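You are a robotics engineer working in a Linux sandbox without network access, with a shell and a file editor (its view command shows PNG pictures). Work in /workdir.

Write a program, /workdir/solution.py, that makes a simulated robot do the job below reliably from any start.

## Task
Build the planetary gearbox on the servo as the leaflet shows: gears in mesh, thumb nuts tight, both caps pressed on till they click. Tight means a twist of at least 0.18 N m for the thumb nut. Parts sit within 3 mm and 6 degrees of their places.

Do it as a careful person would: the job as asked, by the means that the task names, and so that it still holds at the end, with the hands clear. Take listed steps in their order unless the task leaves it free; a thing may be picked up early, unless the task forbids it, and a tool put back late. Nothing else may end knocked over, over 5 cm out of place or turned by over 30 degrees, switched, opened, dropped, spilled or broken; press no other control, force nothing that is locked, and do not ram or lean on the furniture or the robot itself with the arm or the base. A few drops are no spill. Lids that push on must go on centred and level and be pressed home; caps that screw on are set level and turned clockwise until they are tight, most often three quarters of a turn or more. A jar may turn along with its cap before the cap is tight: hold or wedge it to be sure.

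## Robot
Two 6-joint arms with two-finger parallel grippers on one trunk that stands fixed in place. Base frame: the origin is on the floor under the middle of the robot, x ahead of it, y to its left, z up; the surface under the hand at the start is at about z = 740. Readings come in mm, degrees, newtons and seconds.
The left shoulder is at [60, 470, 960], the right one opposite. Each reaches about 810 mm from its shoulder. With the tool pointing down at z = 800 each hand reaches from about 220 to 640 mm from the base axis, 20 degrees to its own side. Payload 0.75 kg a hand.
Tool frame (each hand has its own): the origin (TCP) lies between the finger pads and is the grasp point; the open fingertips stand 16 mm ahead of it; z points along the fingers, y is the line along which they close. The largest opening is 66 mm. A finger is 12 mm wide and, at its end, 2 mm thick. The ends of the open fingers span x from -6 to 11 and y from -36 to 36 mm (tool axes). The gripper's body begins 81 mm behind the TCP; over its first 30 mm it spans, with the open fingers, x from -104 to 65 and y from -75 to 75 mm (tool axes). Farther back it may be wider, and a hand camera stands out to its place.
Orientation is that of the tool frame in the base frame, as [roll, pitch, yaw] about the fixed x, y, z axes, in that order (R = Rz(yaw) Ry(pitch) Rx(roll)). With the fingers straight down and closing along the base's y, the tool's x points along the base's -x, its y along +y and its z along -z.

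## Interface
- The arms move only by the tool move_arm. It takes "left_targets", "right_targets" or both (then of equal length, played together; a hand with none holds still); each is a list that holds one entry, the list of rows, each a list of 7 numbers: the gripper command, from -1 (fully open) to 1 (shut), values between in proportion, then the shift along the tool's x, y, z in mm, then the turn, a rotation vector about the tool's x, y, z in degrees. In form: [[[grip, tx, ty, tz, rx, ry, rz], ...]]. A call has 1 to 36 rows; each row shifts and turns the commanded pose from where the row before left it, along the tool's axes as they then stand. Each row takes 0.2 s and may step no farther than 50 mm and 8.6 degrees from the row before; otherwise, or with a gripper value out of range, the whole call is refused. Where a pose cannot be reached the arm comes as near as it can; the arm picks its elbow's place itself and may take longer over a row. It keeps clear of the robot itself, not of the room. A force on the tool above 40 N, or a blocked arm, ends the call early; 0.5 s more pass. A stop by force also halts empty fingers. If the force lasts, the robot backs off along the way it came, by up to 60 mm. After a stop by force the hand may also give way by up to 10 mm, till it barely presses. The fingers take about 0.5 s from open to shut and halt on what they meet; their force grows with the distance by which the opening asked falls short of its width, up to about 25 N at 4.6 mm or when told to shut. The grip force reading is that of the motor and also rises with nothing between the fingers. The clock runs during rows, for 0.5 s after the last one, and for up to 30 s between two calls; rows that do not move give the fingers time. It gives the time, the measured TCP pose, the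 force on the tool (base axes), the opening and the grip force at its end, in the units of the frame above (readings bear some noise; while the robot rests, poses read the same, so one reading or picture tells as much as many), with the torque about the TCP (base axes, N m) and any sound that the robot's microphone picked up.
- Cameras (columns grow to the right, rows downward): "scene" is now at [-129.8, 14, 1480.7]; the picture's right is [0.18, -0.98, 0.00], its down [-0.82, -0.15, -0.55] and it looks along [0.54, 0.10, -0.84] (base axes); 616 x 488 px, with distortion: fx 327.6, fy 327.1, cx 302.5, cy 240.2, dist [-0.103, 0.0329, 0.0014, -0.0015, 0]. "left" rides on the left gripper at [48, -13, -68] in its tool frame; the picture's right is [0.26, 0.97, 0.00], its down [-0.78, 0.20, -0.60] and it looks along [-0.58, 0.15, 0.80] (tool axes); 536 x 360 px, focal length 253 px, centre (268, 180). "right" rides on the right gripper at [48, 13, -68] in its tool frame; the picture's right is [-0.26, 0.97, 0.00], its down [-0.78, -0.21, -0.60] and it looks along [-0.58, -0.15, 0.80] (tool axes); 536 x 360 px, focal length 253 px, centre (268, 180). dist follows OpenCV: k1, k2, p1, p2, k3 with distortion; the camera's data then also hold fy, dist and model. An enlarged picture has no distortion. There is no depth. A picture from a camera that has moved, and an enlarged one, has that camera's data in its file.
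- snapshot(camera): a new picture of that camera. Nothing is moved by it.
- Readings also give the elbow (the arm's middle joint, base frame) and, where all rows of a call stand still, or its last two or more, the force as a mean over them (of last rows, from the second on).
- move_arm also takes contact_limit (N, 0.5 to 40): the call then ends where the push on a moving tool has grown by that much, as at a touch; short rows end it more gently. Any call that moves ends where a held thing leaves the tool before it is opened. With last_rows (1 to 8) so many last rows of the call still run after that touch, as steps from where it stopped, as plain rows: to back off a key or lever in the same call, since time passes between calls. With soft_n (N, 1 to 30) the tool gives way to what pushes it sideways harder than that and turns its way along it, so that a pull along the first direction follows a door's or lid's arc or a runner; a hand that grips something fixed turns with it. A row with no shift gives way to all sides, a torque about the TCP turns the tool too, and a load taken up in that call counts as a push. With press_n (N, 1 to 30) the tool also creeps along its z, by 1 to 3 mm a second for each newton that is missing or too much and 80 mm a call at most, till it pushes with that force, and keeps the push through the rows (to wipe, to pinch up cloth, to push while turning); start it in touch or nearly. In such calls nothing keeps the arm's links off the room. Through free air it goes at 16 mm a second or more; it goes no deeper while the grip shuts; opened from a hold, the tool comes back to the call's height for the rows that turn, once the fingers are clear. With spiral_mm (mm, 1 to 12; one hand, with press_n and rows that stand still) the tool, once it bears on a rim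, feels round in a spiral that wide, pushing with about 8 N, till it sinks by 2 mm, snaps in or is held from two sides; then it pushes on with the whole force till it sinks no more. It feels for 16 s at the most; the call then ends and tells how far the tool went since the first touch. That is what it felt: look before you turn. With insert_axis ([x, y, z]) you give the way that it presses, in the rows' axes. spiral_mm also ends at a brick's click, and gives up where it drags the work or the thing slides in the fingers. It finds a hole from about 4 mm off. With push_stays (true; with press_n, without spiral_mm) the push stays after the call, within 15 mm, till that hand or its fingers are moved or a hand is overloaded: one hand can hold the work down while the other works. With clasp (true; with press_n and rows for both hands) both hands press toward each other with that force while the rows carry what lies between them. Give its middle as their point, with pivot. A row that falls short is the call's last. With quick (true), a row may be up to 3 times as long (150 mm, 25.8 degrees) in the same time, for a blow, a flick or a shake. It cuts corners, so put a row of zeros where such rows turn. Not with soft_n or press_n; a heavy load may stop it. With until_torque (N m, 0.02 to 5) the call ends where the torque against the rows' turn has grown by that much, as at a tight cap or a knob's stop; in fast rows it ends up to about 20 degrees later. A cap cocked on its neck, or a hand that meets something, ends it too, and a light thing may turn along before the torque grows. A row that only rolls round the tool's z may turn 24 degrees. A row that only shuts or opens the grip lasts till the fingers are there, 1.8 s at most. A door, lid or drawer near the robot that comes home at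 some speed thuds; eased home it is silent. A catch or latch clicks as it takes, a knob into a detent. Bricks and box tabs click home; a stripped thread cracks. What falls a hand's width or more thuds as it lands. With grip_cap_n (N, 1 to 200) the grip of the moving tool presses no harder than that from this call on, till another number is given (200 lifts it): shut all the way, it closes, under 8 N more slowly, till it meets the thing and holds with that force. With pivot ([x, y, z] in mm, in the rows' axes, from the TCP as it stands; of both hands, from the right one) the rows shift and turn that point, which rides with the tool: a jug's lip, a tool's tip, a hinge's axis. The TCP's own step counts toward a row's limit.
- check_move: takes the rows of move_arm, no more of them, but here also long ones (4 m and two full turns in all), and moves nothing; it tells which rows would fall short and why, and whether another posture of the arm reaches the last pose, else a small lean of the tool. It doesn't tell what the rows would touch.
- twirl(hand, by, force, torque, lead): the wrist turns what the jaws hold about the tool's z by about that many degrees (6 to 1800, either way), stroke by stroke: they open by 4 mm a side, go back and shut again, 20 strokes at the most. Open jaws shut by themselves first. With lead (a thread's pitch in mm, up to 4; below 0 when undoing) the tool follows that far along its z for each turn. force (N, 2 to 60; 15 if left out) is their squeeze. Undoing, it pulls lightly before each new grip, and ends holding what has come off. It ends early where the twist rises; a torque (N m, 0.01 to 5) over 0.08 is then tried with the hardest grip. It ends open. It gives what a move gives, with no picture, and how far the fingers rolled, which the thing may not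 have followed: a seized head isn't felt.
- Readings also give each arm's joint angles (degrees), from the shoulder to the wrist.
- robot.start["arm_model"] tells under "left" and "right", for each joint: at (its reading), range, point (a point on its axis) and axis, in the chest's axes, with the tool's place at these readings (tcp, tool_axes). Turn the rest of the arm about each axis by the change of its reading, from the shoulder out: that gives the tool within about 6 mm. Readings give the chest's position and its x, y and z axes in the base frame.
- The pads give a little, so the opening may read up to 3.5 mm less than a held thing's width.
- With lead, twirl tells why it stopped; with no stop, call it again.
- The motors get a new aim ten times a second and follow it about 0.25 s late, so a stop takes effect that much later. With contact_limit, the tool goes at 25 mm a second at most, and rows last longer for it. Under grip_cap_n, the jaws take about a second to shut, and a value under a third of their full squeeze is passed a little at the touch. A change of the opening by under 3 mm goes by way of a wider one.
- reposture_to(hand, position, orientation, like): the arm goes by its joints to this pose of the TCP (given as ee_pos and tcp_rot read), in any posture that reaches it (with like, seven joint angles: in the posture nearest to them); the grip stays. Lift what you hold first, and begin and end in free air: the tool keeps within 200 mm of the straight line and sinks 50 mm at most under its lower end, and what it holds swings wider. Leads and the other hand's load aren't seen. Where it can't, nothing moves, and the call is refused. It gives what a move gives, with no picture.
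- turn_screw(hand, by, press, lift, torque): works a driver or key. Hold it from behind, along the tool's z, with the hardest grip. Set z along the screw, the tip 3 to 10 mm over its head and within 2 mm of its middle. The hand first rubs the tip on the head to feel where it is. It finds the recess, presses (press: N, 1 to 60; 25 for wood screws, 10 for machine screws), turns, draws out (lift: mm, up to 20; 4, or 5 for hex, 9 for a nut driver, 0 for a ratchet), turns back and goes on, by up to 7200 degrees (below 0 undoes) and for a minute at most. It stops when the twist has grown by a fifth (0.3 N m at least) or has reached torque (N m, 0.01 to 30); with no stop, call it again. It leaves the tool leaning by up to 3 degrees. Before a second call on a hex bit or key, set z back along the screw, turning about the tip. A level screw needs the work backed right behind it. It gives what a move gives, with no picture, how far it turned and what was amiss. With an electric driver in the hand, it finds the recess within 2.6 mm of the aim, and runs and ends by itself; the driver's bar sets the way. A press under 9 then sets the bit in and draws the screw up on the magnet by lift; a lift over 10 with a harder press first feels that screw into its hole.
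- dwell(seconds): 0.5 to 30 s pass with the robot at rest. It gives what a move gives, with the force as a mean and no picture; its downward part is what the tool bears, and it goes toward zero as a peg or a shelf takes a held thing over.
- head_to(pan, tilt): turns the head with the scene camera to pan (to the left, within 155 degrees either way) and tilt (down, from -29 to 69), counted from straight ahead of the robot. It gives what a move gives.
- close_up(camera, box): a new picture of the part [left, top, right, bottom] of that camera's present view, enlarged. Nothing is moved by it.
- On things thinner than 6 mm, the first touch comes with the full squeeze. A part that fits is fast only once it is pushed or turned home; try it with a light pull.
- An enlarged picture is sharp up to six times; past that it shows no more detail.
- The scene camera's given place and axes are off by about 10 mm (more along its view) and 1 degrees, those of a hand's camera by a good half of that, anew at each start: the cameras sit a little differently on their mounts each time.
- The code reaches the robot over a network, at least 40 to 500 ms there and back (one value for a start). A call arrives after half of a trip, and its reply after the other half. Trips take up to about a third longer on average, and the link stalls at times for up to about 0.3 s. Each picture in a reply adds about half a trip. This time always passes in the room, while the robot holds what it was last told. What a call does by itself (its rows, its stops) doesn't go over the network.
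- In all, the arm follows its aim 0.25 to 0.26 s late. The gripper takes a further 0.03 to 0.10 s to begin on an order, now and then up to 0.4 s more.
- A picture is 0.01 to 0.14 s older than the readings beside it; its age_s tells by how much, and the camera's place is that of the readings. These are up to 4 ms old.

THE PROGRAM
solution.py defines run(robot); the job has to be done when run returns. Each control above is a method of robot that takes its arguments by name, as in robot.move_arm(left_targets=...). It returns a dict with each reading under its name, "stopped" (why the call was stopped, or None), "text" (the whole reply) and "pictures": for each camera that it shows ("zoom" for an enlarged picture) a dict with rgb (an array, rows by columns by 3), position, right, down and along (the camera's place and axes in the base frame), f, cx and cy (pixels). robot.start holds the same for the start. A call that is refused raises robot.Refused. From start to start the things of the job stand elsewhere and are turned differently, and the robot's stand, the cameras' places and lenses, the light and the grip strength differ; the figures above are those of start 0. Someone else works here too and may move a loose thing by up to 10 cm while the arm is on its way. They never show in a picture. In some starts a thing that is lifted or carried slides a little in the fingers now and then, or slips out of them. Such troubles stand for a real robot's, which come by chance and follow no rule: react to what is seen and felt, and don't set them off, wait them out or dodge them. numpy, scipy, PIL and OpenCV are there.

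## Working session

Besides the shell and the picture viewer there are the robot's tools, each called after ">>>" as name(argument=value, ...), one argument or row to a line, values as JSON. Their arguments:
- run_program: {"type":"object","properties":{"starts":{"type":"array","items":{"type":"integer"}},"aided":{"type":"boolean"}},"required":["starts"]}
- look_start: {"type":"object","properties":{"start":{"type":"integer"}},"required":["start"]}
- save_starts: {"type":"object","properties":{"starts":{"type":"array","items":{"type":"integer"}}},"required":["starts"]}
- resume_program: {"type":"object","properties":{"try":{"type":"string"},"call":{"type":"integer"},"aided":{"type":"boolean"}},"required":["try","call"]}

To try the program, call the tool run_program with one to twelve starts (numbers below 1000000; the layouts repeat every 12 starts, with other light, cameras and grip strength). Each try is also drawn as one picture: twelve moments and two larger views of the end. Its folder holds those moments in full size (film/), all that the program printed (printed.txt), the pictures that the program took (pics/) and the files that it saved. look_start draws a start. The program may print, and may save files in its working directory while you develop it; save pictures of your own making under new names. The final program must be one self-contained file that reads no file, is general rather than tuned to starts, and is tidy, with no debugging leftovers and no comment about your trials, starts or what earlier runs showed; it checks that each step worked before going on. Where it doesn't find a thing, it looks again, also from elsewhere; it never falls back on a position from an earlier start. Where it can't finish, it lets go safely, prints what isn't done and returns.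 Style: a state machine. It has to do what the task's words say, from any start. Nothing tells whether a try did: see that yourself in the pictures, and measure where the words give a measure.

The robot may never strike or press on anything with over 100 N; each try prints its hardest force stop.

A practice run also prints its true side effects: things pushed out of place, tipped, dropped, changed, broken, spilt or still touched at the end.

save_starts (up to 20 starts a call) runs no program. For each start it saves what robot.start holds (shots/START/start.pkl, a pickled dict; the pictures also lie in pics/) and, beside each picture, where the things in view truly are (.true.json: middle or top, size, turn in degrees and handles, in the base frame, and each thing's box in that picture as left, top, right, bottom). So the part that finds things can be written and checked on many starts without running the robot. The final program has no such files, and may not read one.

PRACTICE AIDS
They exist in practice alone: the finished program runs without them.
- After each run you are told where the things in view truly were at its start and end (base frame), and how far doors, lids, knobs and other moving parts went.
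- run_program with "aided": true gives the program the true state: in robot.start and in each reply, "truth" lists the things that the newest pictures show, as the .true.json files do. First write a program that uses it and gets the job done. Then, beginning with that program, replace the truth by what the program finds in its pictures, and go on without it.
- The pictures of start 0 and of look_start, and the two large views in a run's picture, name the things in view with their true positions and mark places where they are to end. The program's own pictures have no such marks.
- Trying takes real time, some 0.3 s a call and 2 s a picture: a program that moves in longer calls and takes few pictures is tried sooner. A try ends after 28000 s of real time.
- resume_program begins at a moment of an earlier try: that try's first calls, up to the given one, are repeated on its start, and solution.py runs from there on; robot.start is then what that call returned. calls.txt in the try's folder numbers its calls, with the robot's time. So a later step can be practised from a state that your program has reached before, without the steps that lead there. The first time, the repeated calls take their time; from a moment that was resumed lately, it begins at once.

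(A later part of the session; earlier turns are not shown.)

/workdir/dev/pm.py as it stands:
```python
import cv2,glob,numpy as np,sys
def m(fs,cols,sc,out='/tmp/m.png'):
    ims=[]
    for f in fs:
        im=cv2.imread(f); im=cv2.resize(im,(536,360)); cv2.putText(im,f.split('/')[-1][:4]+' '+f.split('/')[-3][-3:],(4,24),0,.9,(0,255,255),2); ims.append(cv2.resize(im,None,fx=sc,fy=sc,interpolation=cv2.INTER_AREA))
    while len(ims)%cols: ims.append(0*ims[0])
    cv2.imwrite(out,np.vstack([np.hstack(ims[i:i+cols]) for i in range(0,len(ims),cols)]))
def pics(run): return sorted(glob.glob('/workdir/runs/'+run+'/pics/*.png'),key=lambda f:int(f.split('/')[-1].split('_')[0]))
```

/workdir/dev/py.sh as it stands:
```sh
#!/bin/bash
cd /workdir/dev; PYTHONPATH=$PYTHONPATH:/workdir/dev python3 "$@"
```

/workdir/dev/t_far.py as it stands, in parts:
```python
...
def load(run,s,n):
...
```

View /tmp/m1.png

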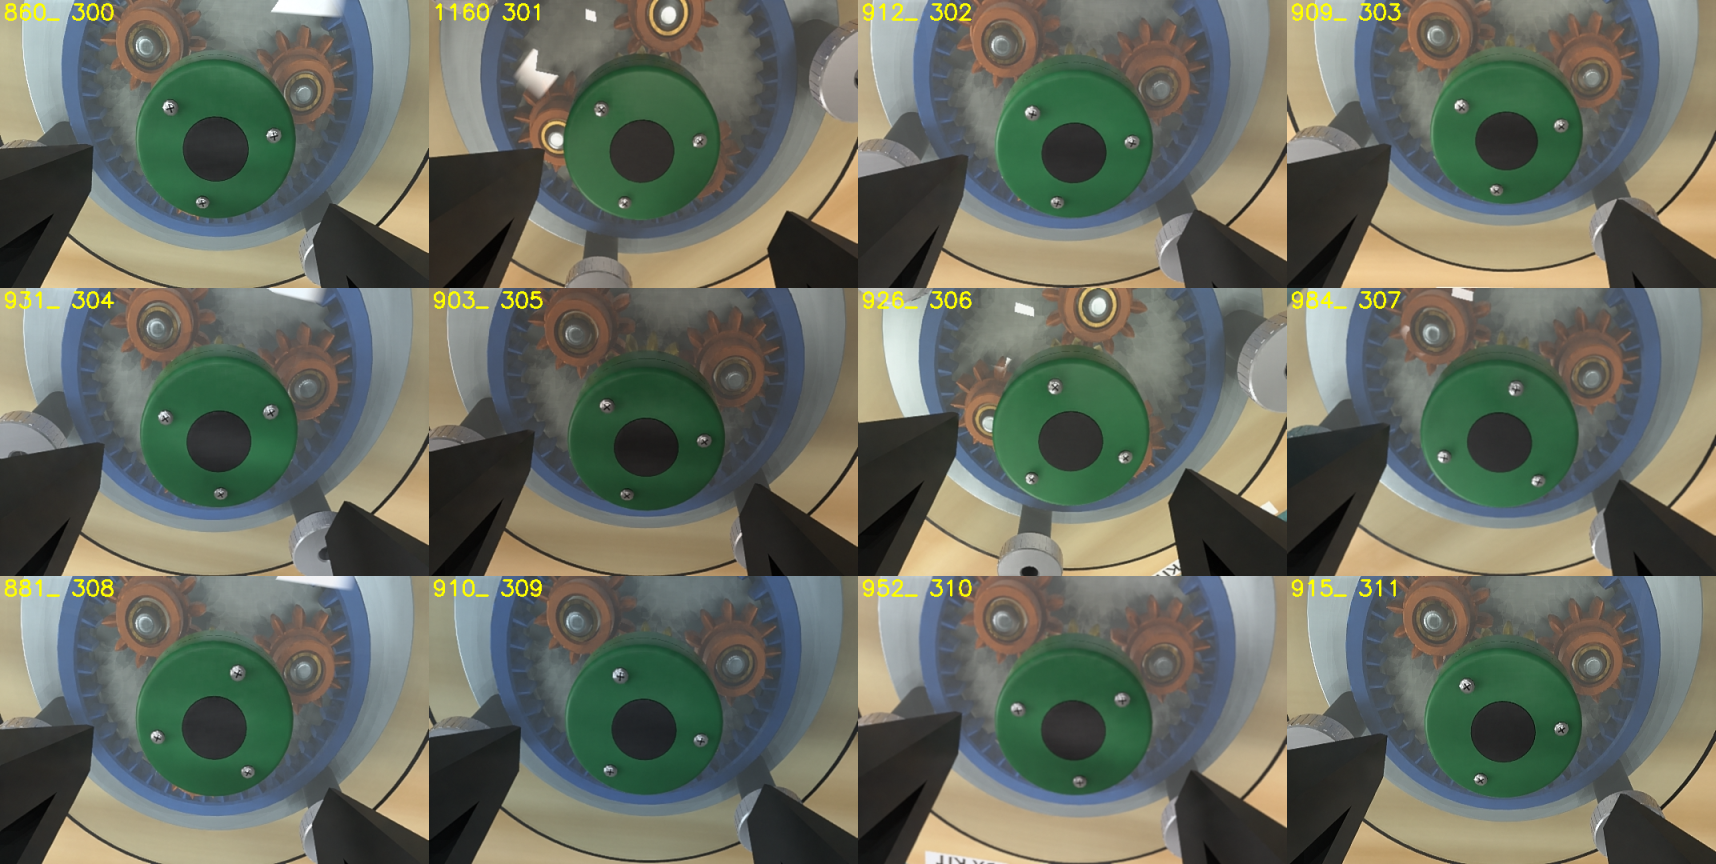

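View /tmp/m2.png

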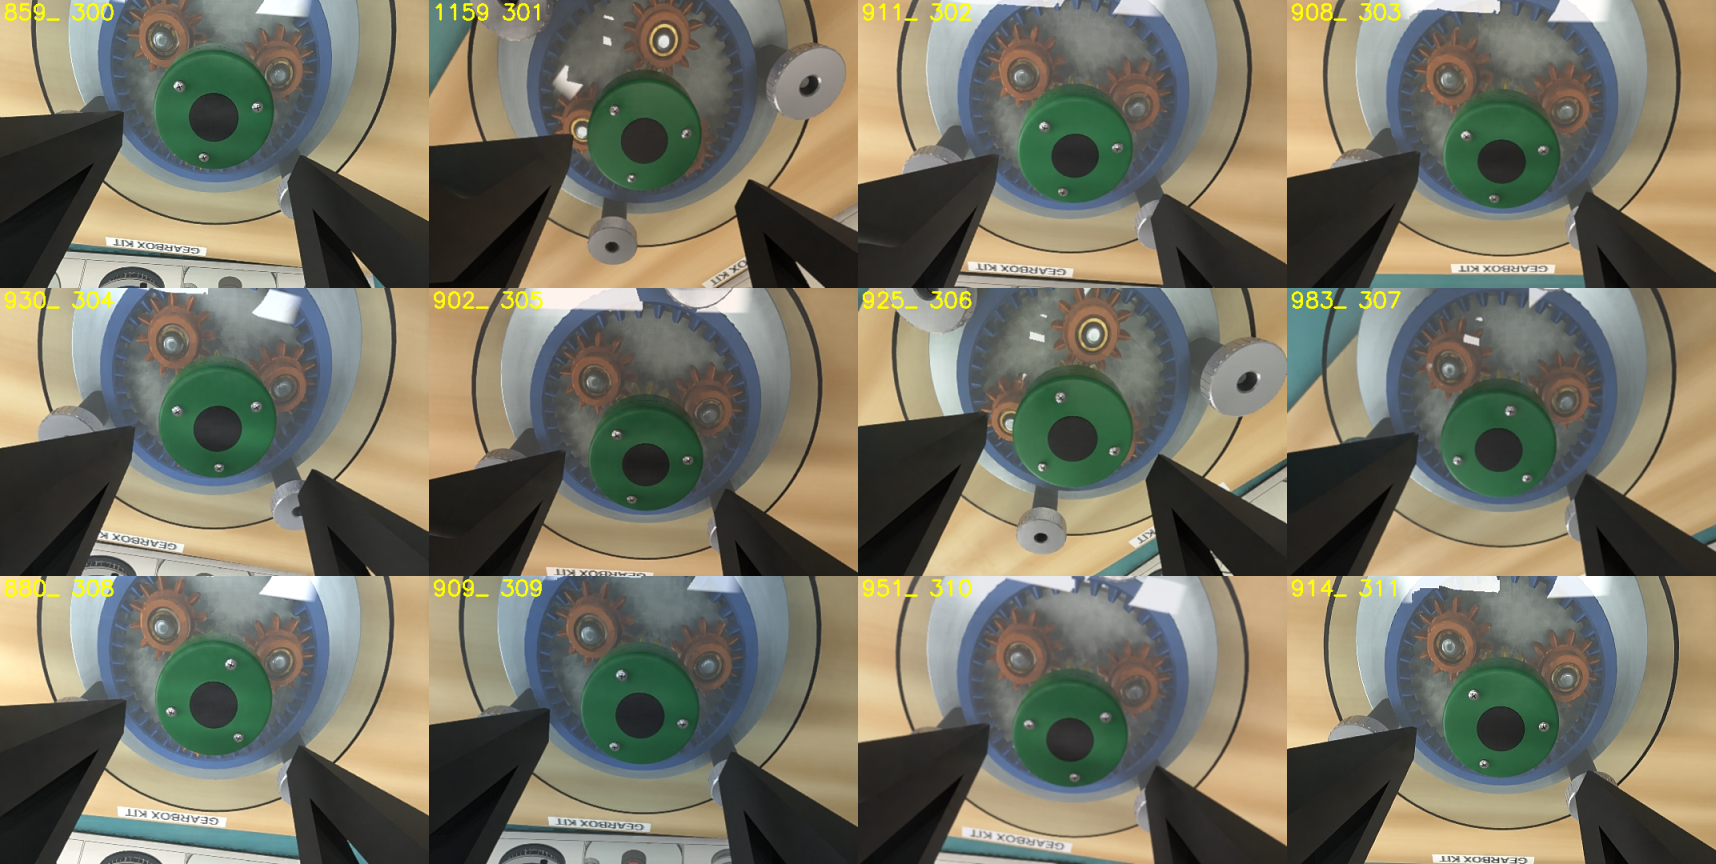

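```bash
cd /workdir; for s in 300 301 302 303 304 305 306 307 308 309 310 311; do echo "== $s"; awk 'NF>4' runs/034_start$s/calls.txt | cut -c1-220 | head -12; done; head -5 runs/034_start301/calls.txt; cat dev/resume.txt | head; ls dev/exp | head -30; cat dev/build.py
```

```text
== 300
== 301
== 302
== 303
== 304
== 305
== 306
== 307
== 308
== 309
== 310
== 311
1 0.8 s reposture_to
2 2.2 s move_arm
3 2.4 s close_up
4 3.8 s move_arm
5 4.0 s close_up
/workdir/runs/016_start0/ck/490.pkl
behind.py
collect.py
drop.py
e1.py
e2.py
e3.py
e4.py
e5.py
e6.py
e7.py
e8.py
e9.py
hand.py
n.py
r.py
import sys,glob,re
mode=sys.argv[1] if len(sys.argv)>1 else 'debug'
out=[]
for f in sorted(glob.glob('/workdir/dev/src/*.py')):
    out.append(open(f).read().strip('\n'))
s='\n\n\n'.join(out)+'\n'
if mode=='final':
    s=''.join(l for l in s.splitlines(True) if not l.rstrip().endswith('#D'))
else:
    s+='\n\n'+open('/workdir/dev/debug.py').read()
    if mode=='exp': s+='\n\n'+open(f'/workdir/dev/exp/{sys.argv[2]}.py').read()
    s+='\nrun=wrap_run(run)\n' if mode!='lib' else ''
compile(s,'solution.py','exec')
open('/workdir/dev/lib.py' if mode=='lib' else '/workdir/solution.py','w').write(s)
print(mode,len(s.splitlines()),'lines')
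```

```bash
cd /workdir; cp solution.py dev/final_034.py; cat > solution.py <<'EOF'
def run(robot):
    print(robot.start["text"][:600])
    for reply in (robot.start, robot.snapshot(camera="left"), robot.snapshot(camera="scene")):
        print("--")
        for thing in reply.get("truth", []):
            if "cap" in str(thing.get("name")) or "cover" in str(thing.get("name")) or "nut" in str(thing.get("name")):
                print(thing)
EOF
ls runs/034_start301/pics | wc -l; ls runs/034_start304/pics | wc -l; ls runs/034_start306/pics | wc -l
```

```text
470
368
384
```

>>> resume_program(
  try="034_start303",
  call=847,
  aided=true,
)

```text
start 303: the program ran to its end; ended at 1418 s after 2 calls; force stops 0; side effects: none; picture: runs/035_start303/film.png
truly, at the start (base frame, mm): gearbox servo middle [501.0, 115.0, 794.0], turned 8.0 degrees; ring gear middle [533.0, 299.0, 758.0], turned -131.0 degrees; flanged bush middle [284.0, 306.0, 751.0], turned 44.0 degrees; planet gear middle [607.0, 429.0, 760.0], turned -47.0 degrees; flanged bush middle [324.0, 143.0, 751.0], turned -53.0 degrees; planet gear middle [656.0, 160.0, 760.0], turned -117.0 degrees; flanged bush middle [407.0, 392.0, 760.0], turned 160.0 degrees; planet gear middle [757.0, 404.0, 751.0], turned 73.0 degrees; sun gear middle [422.0, 311.0, 764.0], turned 111.0 degrees; spacer sleeve middle [343.0, 306.0, 755.0], turned -160.0 degrees; spacer sleeve middle [617.0, 65.0, 764.0], turned -152.0 degrees; spacer sleeve middle [547.0, -172.0, 764.0], turned -32.0 degrees; gearbox cover middle [605.0, -64.0, 760.0], turned -8.0 degrees; magnet cap middle [510.0, 429.0, 756.0], turned 0.0 degrees; thumb nut middle [346.0, 235.0, 747.0], turned 28.0 degrees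; thumb nut middle [605.0, -180.0, 756.0], turned -18.0 degrees
truly, at the end (base frame, mm): gearbox servo middle [505.0, 120.0, 794.0], turned 16.0 degrees; ring gear middle [505.0, 121.0, 802.0], turned -137.0 degrees; planet gear middle [497.0, 149.0, 809.0], turned -8.0 degrees; flanged bush middle [484.0, 99.0, 808.0], turned 178.0 degrees; planet gear middle [485.0, 99.0, 809.0], turned 143.0 degrees; flanged bush middle [497.0, 149.0, 808.0], turned -82.0 degrees; sun gear middle [505.0, 120.0, 813.0], turned 175.0 degrees; spacer sleeve middle [549.0, 166.0, 808.0], turned 9.0 degrees; spacer sleeve middle [522.0, 59.0, 808.0], turned 153.0 degrees; gearbox cover middle [505.0, 121.0, 834.0], turned 136.0 degrees; thumb nut middle [443.0, 136.0, 834.0], turned 95.0 degrees; thumb nut middle [549.0, 166.0, 834.0], turned 177.0 degrees; thumb nut middle [522.0, 59.0, 834.0], turned 153.0 degrees; encoder cap middle [505.0, 121.0, 844.0], turned -131.0 degrees; gearbox kit board middle [541.0, 121.0, 744.0], turned -90.0 degrees; gearbox leaflet middle [811.0, 129.0, 873.0], turned -90.0 degrees
2.07 times; it has an f, cx and cy of its own
--
{'name': 'gearbox cover', 'centre': [505.0, 121.0, 834.0], 'size': [148.0, 148.0, 22.0], 'yaw': 136.0, 'tilt': 0, 'foot_top_z': [823.0, 844.0]}
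{'name': 'magnet cap', 'centre': [505.0, 120.0, 836.0], 'size': [18.0, 18.0, 14.0], 'yaw': -84.0, 'tilt': 0, 'foot_top_z': [829.0, 843.0]}
{'name': 'thumb nut', 'centre': [443.0, 136.0, 834.0], 'size': [26.0, 26.0, 14.0], 'yaw': 95.0, 'tilt': 0, 'foot_top_z': [827.0, 841.0]}
{'name': 'thumb nut', 'centre': [549.0, 166.0, 834.0], 'size': [26.0, 26.0, 14.0], 'yaw': 177.0, 'tilt': 0, 'foot_top_z': [827.0, 841.0]}
--
{'name': 'gearbox cover', 'centre': [505.0, 121.0, 834.0], 'size': [148.0, 148.0, 22.0], 'yaw': 136.0, 'tilt': 0, 'foot_top_z': [823.0, 844.0]}
{'name': 'thumb nut', 'centre': [443.0, 136.0, 834.0], 'size': [26.0, 26.0, 14.0], 'yaw': 95.0, 'tilt': 0, 'foot_top_z': [827.0, 841.0]}
{'name': 'thumb nut', 'centre': [549.0, 166.0, 834.0], 'size': [26.0, 26.0, 14.0], 'yaw': 177.0, 'tilt': 0, 'foot_top_z': [827.0, 841.0]}
{'name': 'thumb nut', 'centre': [522.0, 59.0, 834.0], 'size': [26.0, 26.0, 14.0], 'yaw': 153.0, 'tilt': 0, 'foot_top_z': [827.0, 841.0]}
--
{'name': 'gearbox cover', 'centre': [505.0, 121.0, 834.0], 'size': [148.0, 148.0, 22.0], 'yaw': 136.0, 'tilt': 0, 'foot_top_z': [823.0, 844.0]}
{'name': 'thumb nut', 'centre': [443.0, 136.0, 834.0], 'size': [26.0, 26.0, 14.0], 'yaw': 95.0, 'tilt': 0, 'foot_top_z': [827.0, 841.0]}
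{'name': 'thumb nut', 'centre': [549.0, 166.0, 834.0], 'size': [26.0, 26.0, 14.0], 'yaw': 177.0, 'tilt': 0, 'foot_top_z': [827.0, 841.0]}
{'name': 'thumb nut', 'centre': [522.0, 59.0, 834.0], 'size': [26.0, 26.0, 14.0], 'yaw': 153.0, 'tilt': 0, 'foot_top_z': [827.0, 841.0]}
{'name': 'encoder cap', 'centre': [505.0, 121.0, 844.0], 'size': [44.0, 44.0, 16.0], 'yaw': -131.0, 'tilt': 0, 'foot_top_z': [836.0, 852.0]}
```

```bash
cd /workdir; cp /tmp/final_034.py solution.py; md5sum solution.py runs/034_start30[0-9]/solution.py runs/034_start31[01]/solution.py | awk '{print $1}' | sort | uniq -c; cd dev; cat > /tmp/v.py <<'EOF'
import sys, json; sys.path.insert(0,'/workdir/dev')
from pm import *
for s in (301,304,306):
    fs=pics('034_start%d'%s)
    out=[]
    for f in fs:
        try: j=json.load(open(f[:-4]+'.json'))
        except Exception as e: j={}
        p=j.get('position',[0,0,0])
        out.append((f.split('/')[-1].split('_')[0], 'S' if p[2]>1300 else 'L' if p[1]>0 else 'R'))
    print(s, ' '.join(a+b for a,b in out))
EOF
./py.sh /tmp/v.py | cut -c1-3000; ls ../runs/034_start301/pics | head -8
```

```text
     13 b8d5473c4f1f57b532ebb61dbb987993
301 000S 000L 000R 003L 005L 010R 012R 016S 017S 018S 021L 023L 026L 028L 031L 033L 036L 041R 043R 046R 048R 051R 053S 054S 056S 057S 058S 059S 060S 062S 066L 075L 085L 094L 102L 124L 131S 132S 133S 134S 135S 136S 137S 138S 142L 155S 156S 157S 158S 159S 160S 162S 163S 166L 177L 178L 188L 189L 192L 200L 201L 211L 212L 216L 223L 232L 241L 242L 251L 252L 255L 272L 281L 295S 298L 299L 307S 308S 309S 310S 311S 312S 313S 314S 318L 325L 326L 336L 337L 340L 351L 352L 360L 361L 364L 371L 372L 383L 384L 387L 402L 409L 423L 424L 433L 434L 438L 448L 449L 462L 463L 466L 473L 474L 484L 485L 489L 498L 499L 510L 511L 516R 524R 534L 541L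 542L 553L 554L 559R 570R 579L 588L 589L 600L 601L 606R 622S 623S 624S 625S 626S 627S 628S 629S 632R 642L 652L 660L 661L 667L 668L 671R 678L 679L 690L 698L 707L 715L 723L 730L 736L 743L 754L 770L 781L 782L 792L 800L 806L 812L 819L 827L 833L 845L 858L 873S 874S 875S 876S 877S 878S 879S 880S 883L 884L 888L 889L 892L 895L 898L 905L 912L 927S 928S 929S 930S 931S 932S 933S 934S 937L 940L 948L 955L 965L 974L 985L 986L 996L 1004L 1011L 1018L 1028L 1035L 1041L 1054L 1067L 1078L 1092R 1099R 1108L 1124L 1130S 1131S 1132S 1133S 1134S 1135S 1136S 1137S 1140L 1151L 1152L 1159L 1160L
304 000S 000L 000R 003L 005L 010R 012R 016S 017S 018S 021L 023L 026L 028L 031L 033L 036L 041R 043R 046R 048R 051R 053S 055S 056S 057S 058S 059S 060S 061S 066L 075L 083L 087L 097L 106L 128L 134S 135S 136S 137S 138S 139S 140S 141S 145L 153L 154L 164L 165L 169L 181L 182L 191L 192L 196L 205L 206L 217L 218L 221L 229L 230L 240L 241L 244L 252L 253L 263L 264L 267L 275L 282L 292L 293L 301L 302L 305L 315L 322L 332L 333L 341L 342L 345L 353L 354L 365L 366L 369L 378L 379L 389L 390L 398L 399L 402L 410L 411L 420L 421L 427R 434L 444L 451L 452L 465L 466L 471R 478L 489L 497L 498L 508L 509L 513L 520L 529R 539L 550L 563S 564S 565S 566S 567S 568S 569S 570S 574L 581L 582L 591L 592L 595L 602L 603L 613L 621L 628L 634L 640L 648L 654L 660L 671L 686R 694L 695L 707L 714L 722L 728L 735L 743L 750L 761L 775R 785R 795L 804L 805L 815L 822L 830L 836L 845L 851L 858L 869L 882L 899L 904S 905S 906S 907S 908S 909S 910S 911S 914L 923L 924L 930L 931L
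306 000S 000L 000R 003L 005L 010R 012R 016S 017S 018S 021L 023L 026L 028L 031L 033L 036L 041R 043R 046R 048R 051R 053S 054S 055S 057S 058S 059S 060S 061S 065L 073S 074S 075S 076S 077S 078S 079S 080S 085L 094L 102L 123L 129S 130S 131S 132S 133S 134S 135S 136S 140L 153S 154S 155S 156S 157S 158S 159S 160S 164L 174L 175L 181L 182L 186L 194L 195L 206L 207L 210L 219L 220L 230L 231L 235L 242L 243L 253L 254L 257L 266L 267L 276L 277L 280L 288L 289L 298L 299L 302L 310L 318L 329L 330L 337L 338L 341L 349L 350L 362L 363L 366L 374L 375L 382L 383L 391L 392L 395L 406R 413L 421L 422L 432L 433L 438R 447R 456L 466L 467L 477L 478L 482L 492L 499L 506L 507L 519L 520L 525R 533R 542L 549L 550L 558L 559L 562L 569L 570L 580L 587L 594L 600L 607L 614L 621L 628L 639L 654R 661R 671L 681L 682L 693L 700L 706L 713L 720L 726L 732L 743L 758R 767R 776L 786L 787L 797L 804L 810L 817L 824L 831L 837L 848L 862R 870R 879L 895L 900S 901S 902S 903S 904S 905S 906S 907S 910L 918L 919L 925L 926L
000_left.json
000_left.png
000_right.json
000_right.png
000_scene.json
000_scene.png
003_zoom.json
003_zoom.png
```

```bash
cd /workdir/dev; cat > /tmp/v.py <<'EOF'
import sys; sys.path.insert(0,'/workdir/dev')
from pm import *
def sel(s, ns):
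    d={int(f.split('/')[-1].split('_')[0]):f for f in pics('034_start%d'%s)}
    return [d[n] for n in ns]
m(sel(301,[142,155,157,158,162,166, 272,281,295,298,299,318, 600,601,606,624,632,642, 858,873,875,883,884,888, 889,892,895,898,905,912, 927,929,937,940,948,955]),6,0.55,'/tmp/m1.png')
m(sel(304,[513,520,529,539,550,563,565,567,568,569,574,581])+sel(306,[65,73,75,85,136,140,153,155,157,159,164,174]),6,0.55,'/tmp/m2.png')
EOF
./py.sh /tmp/v.py
```

```text
(no output)
```

View /tmp/m1.png

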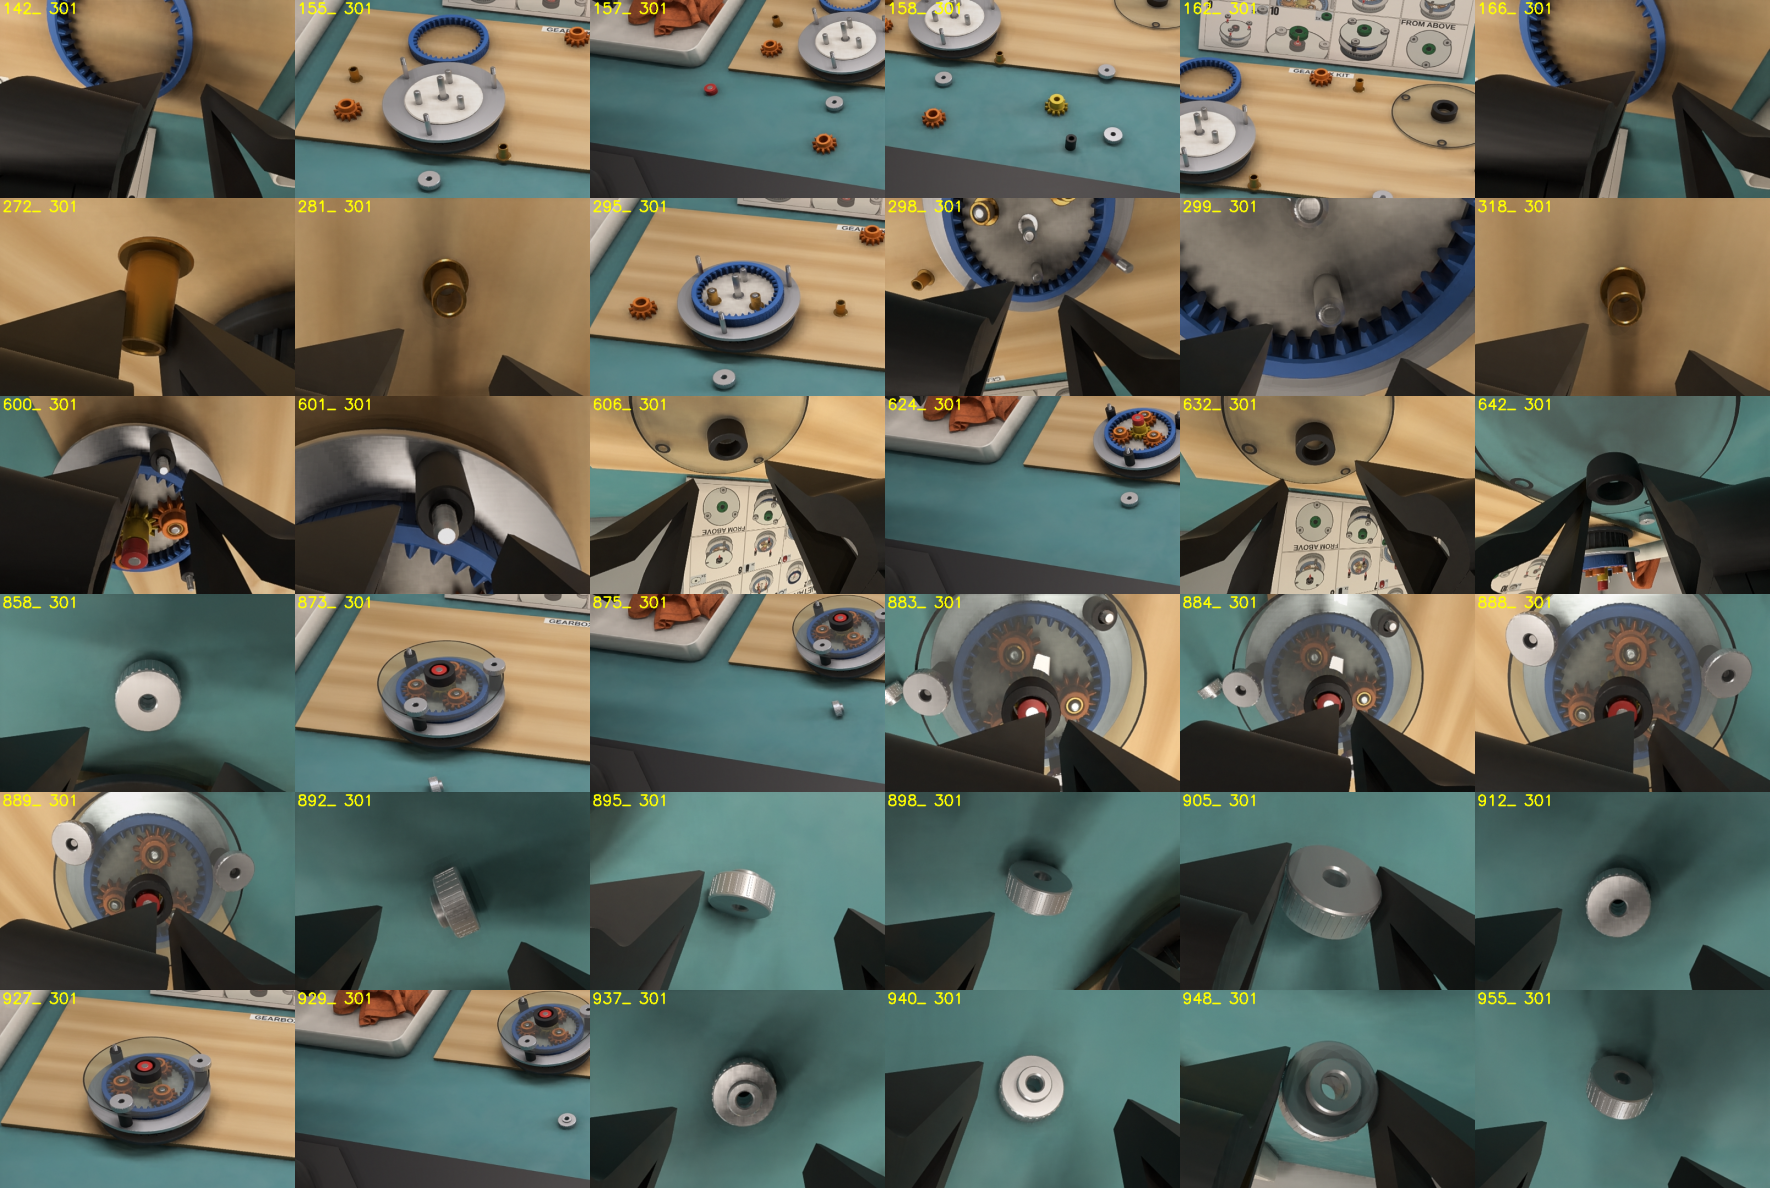

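View /tmp/m2.png

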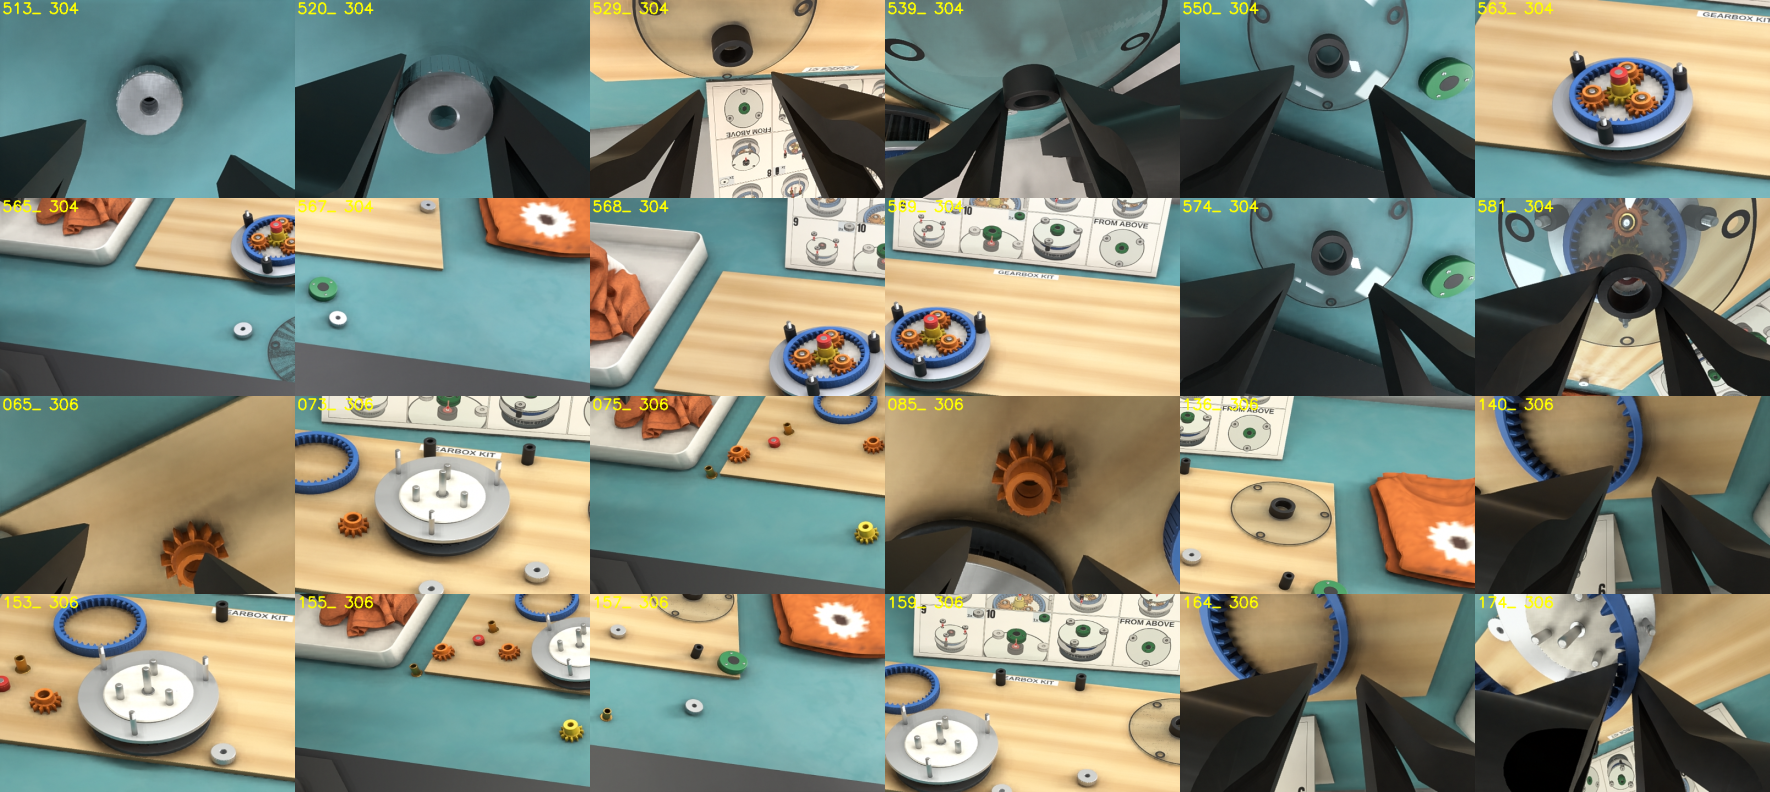

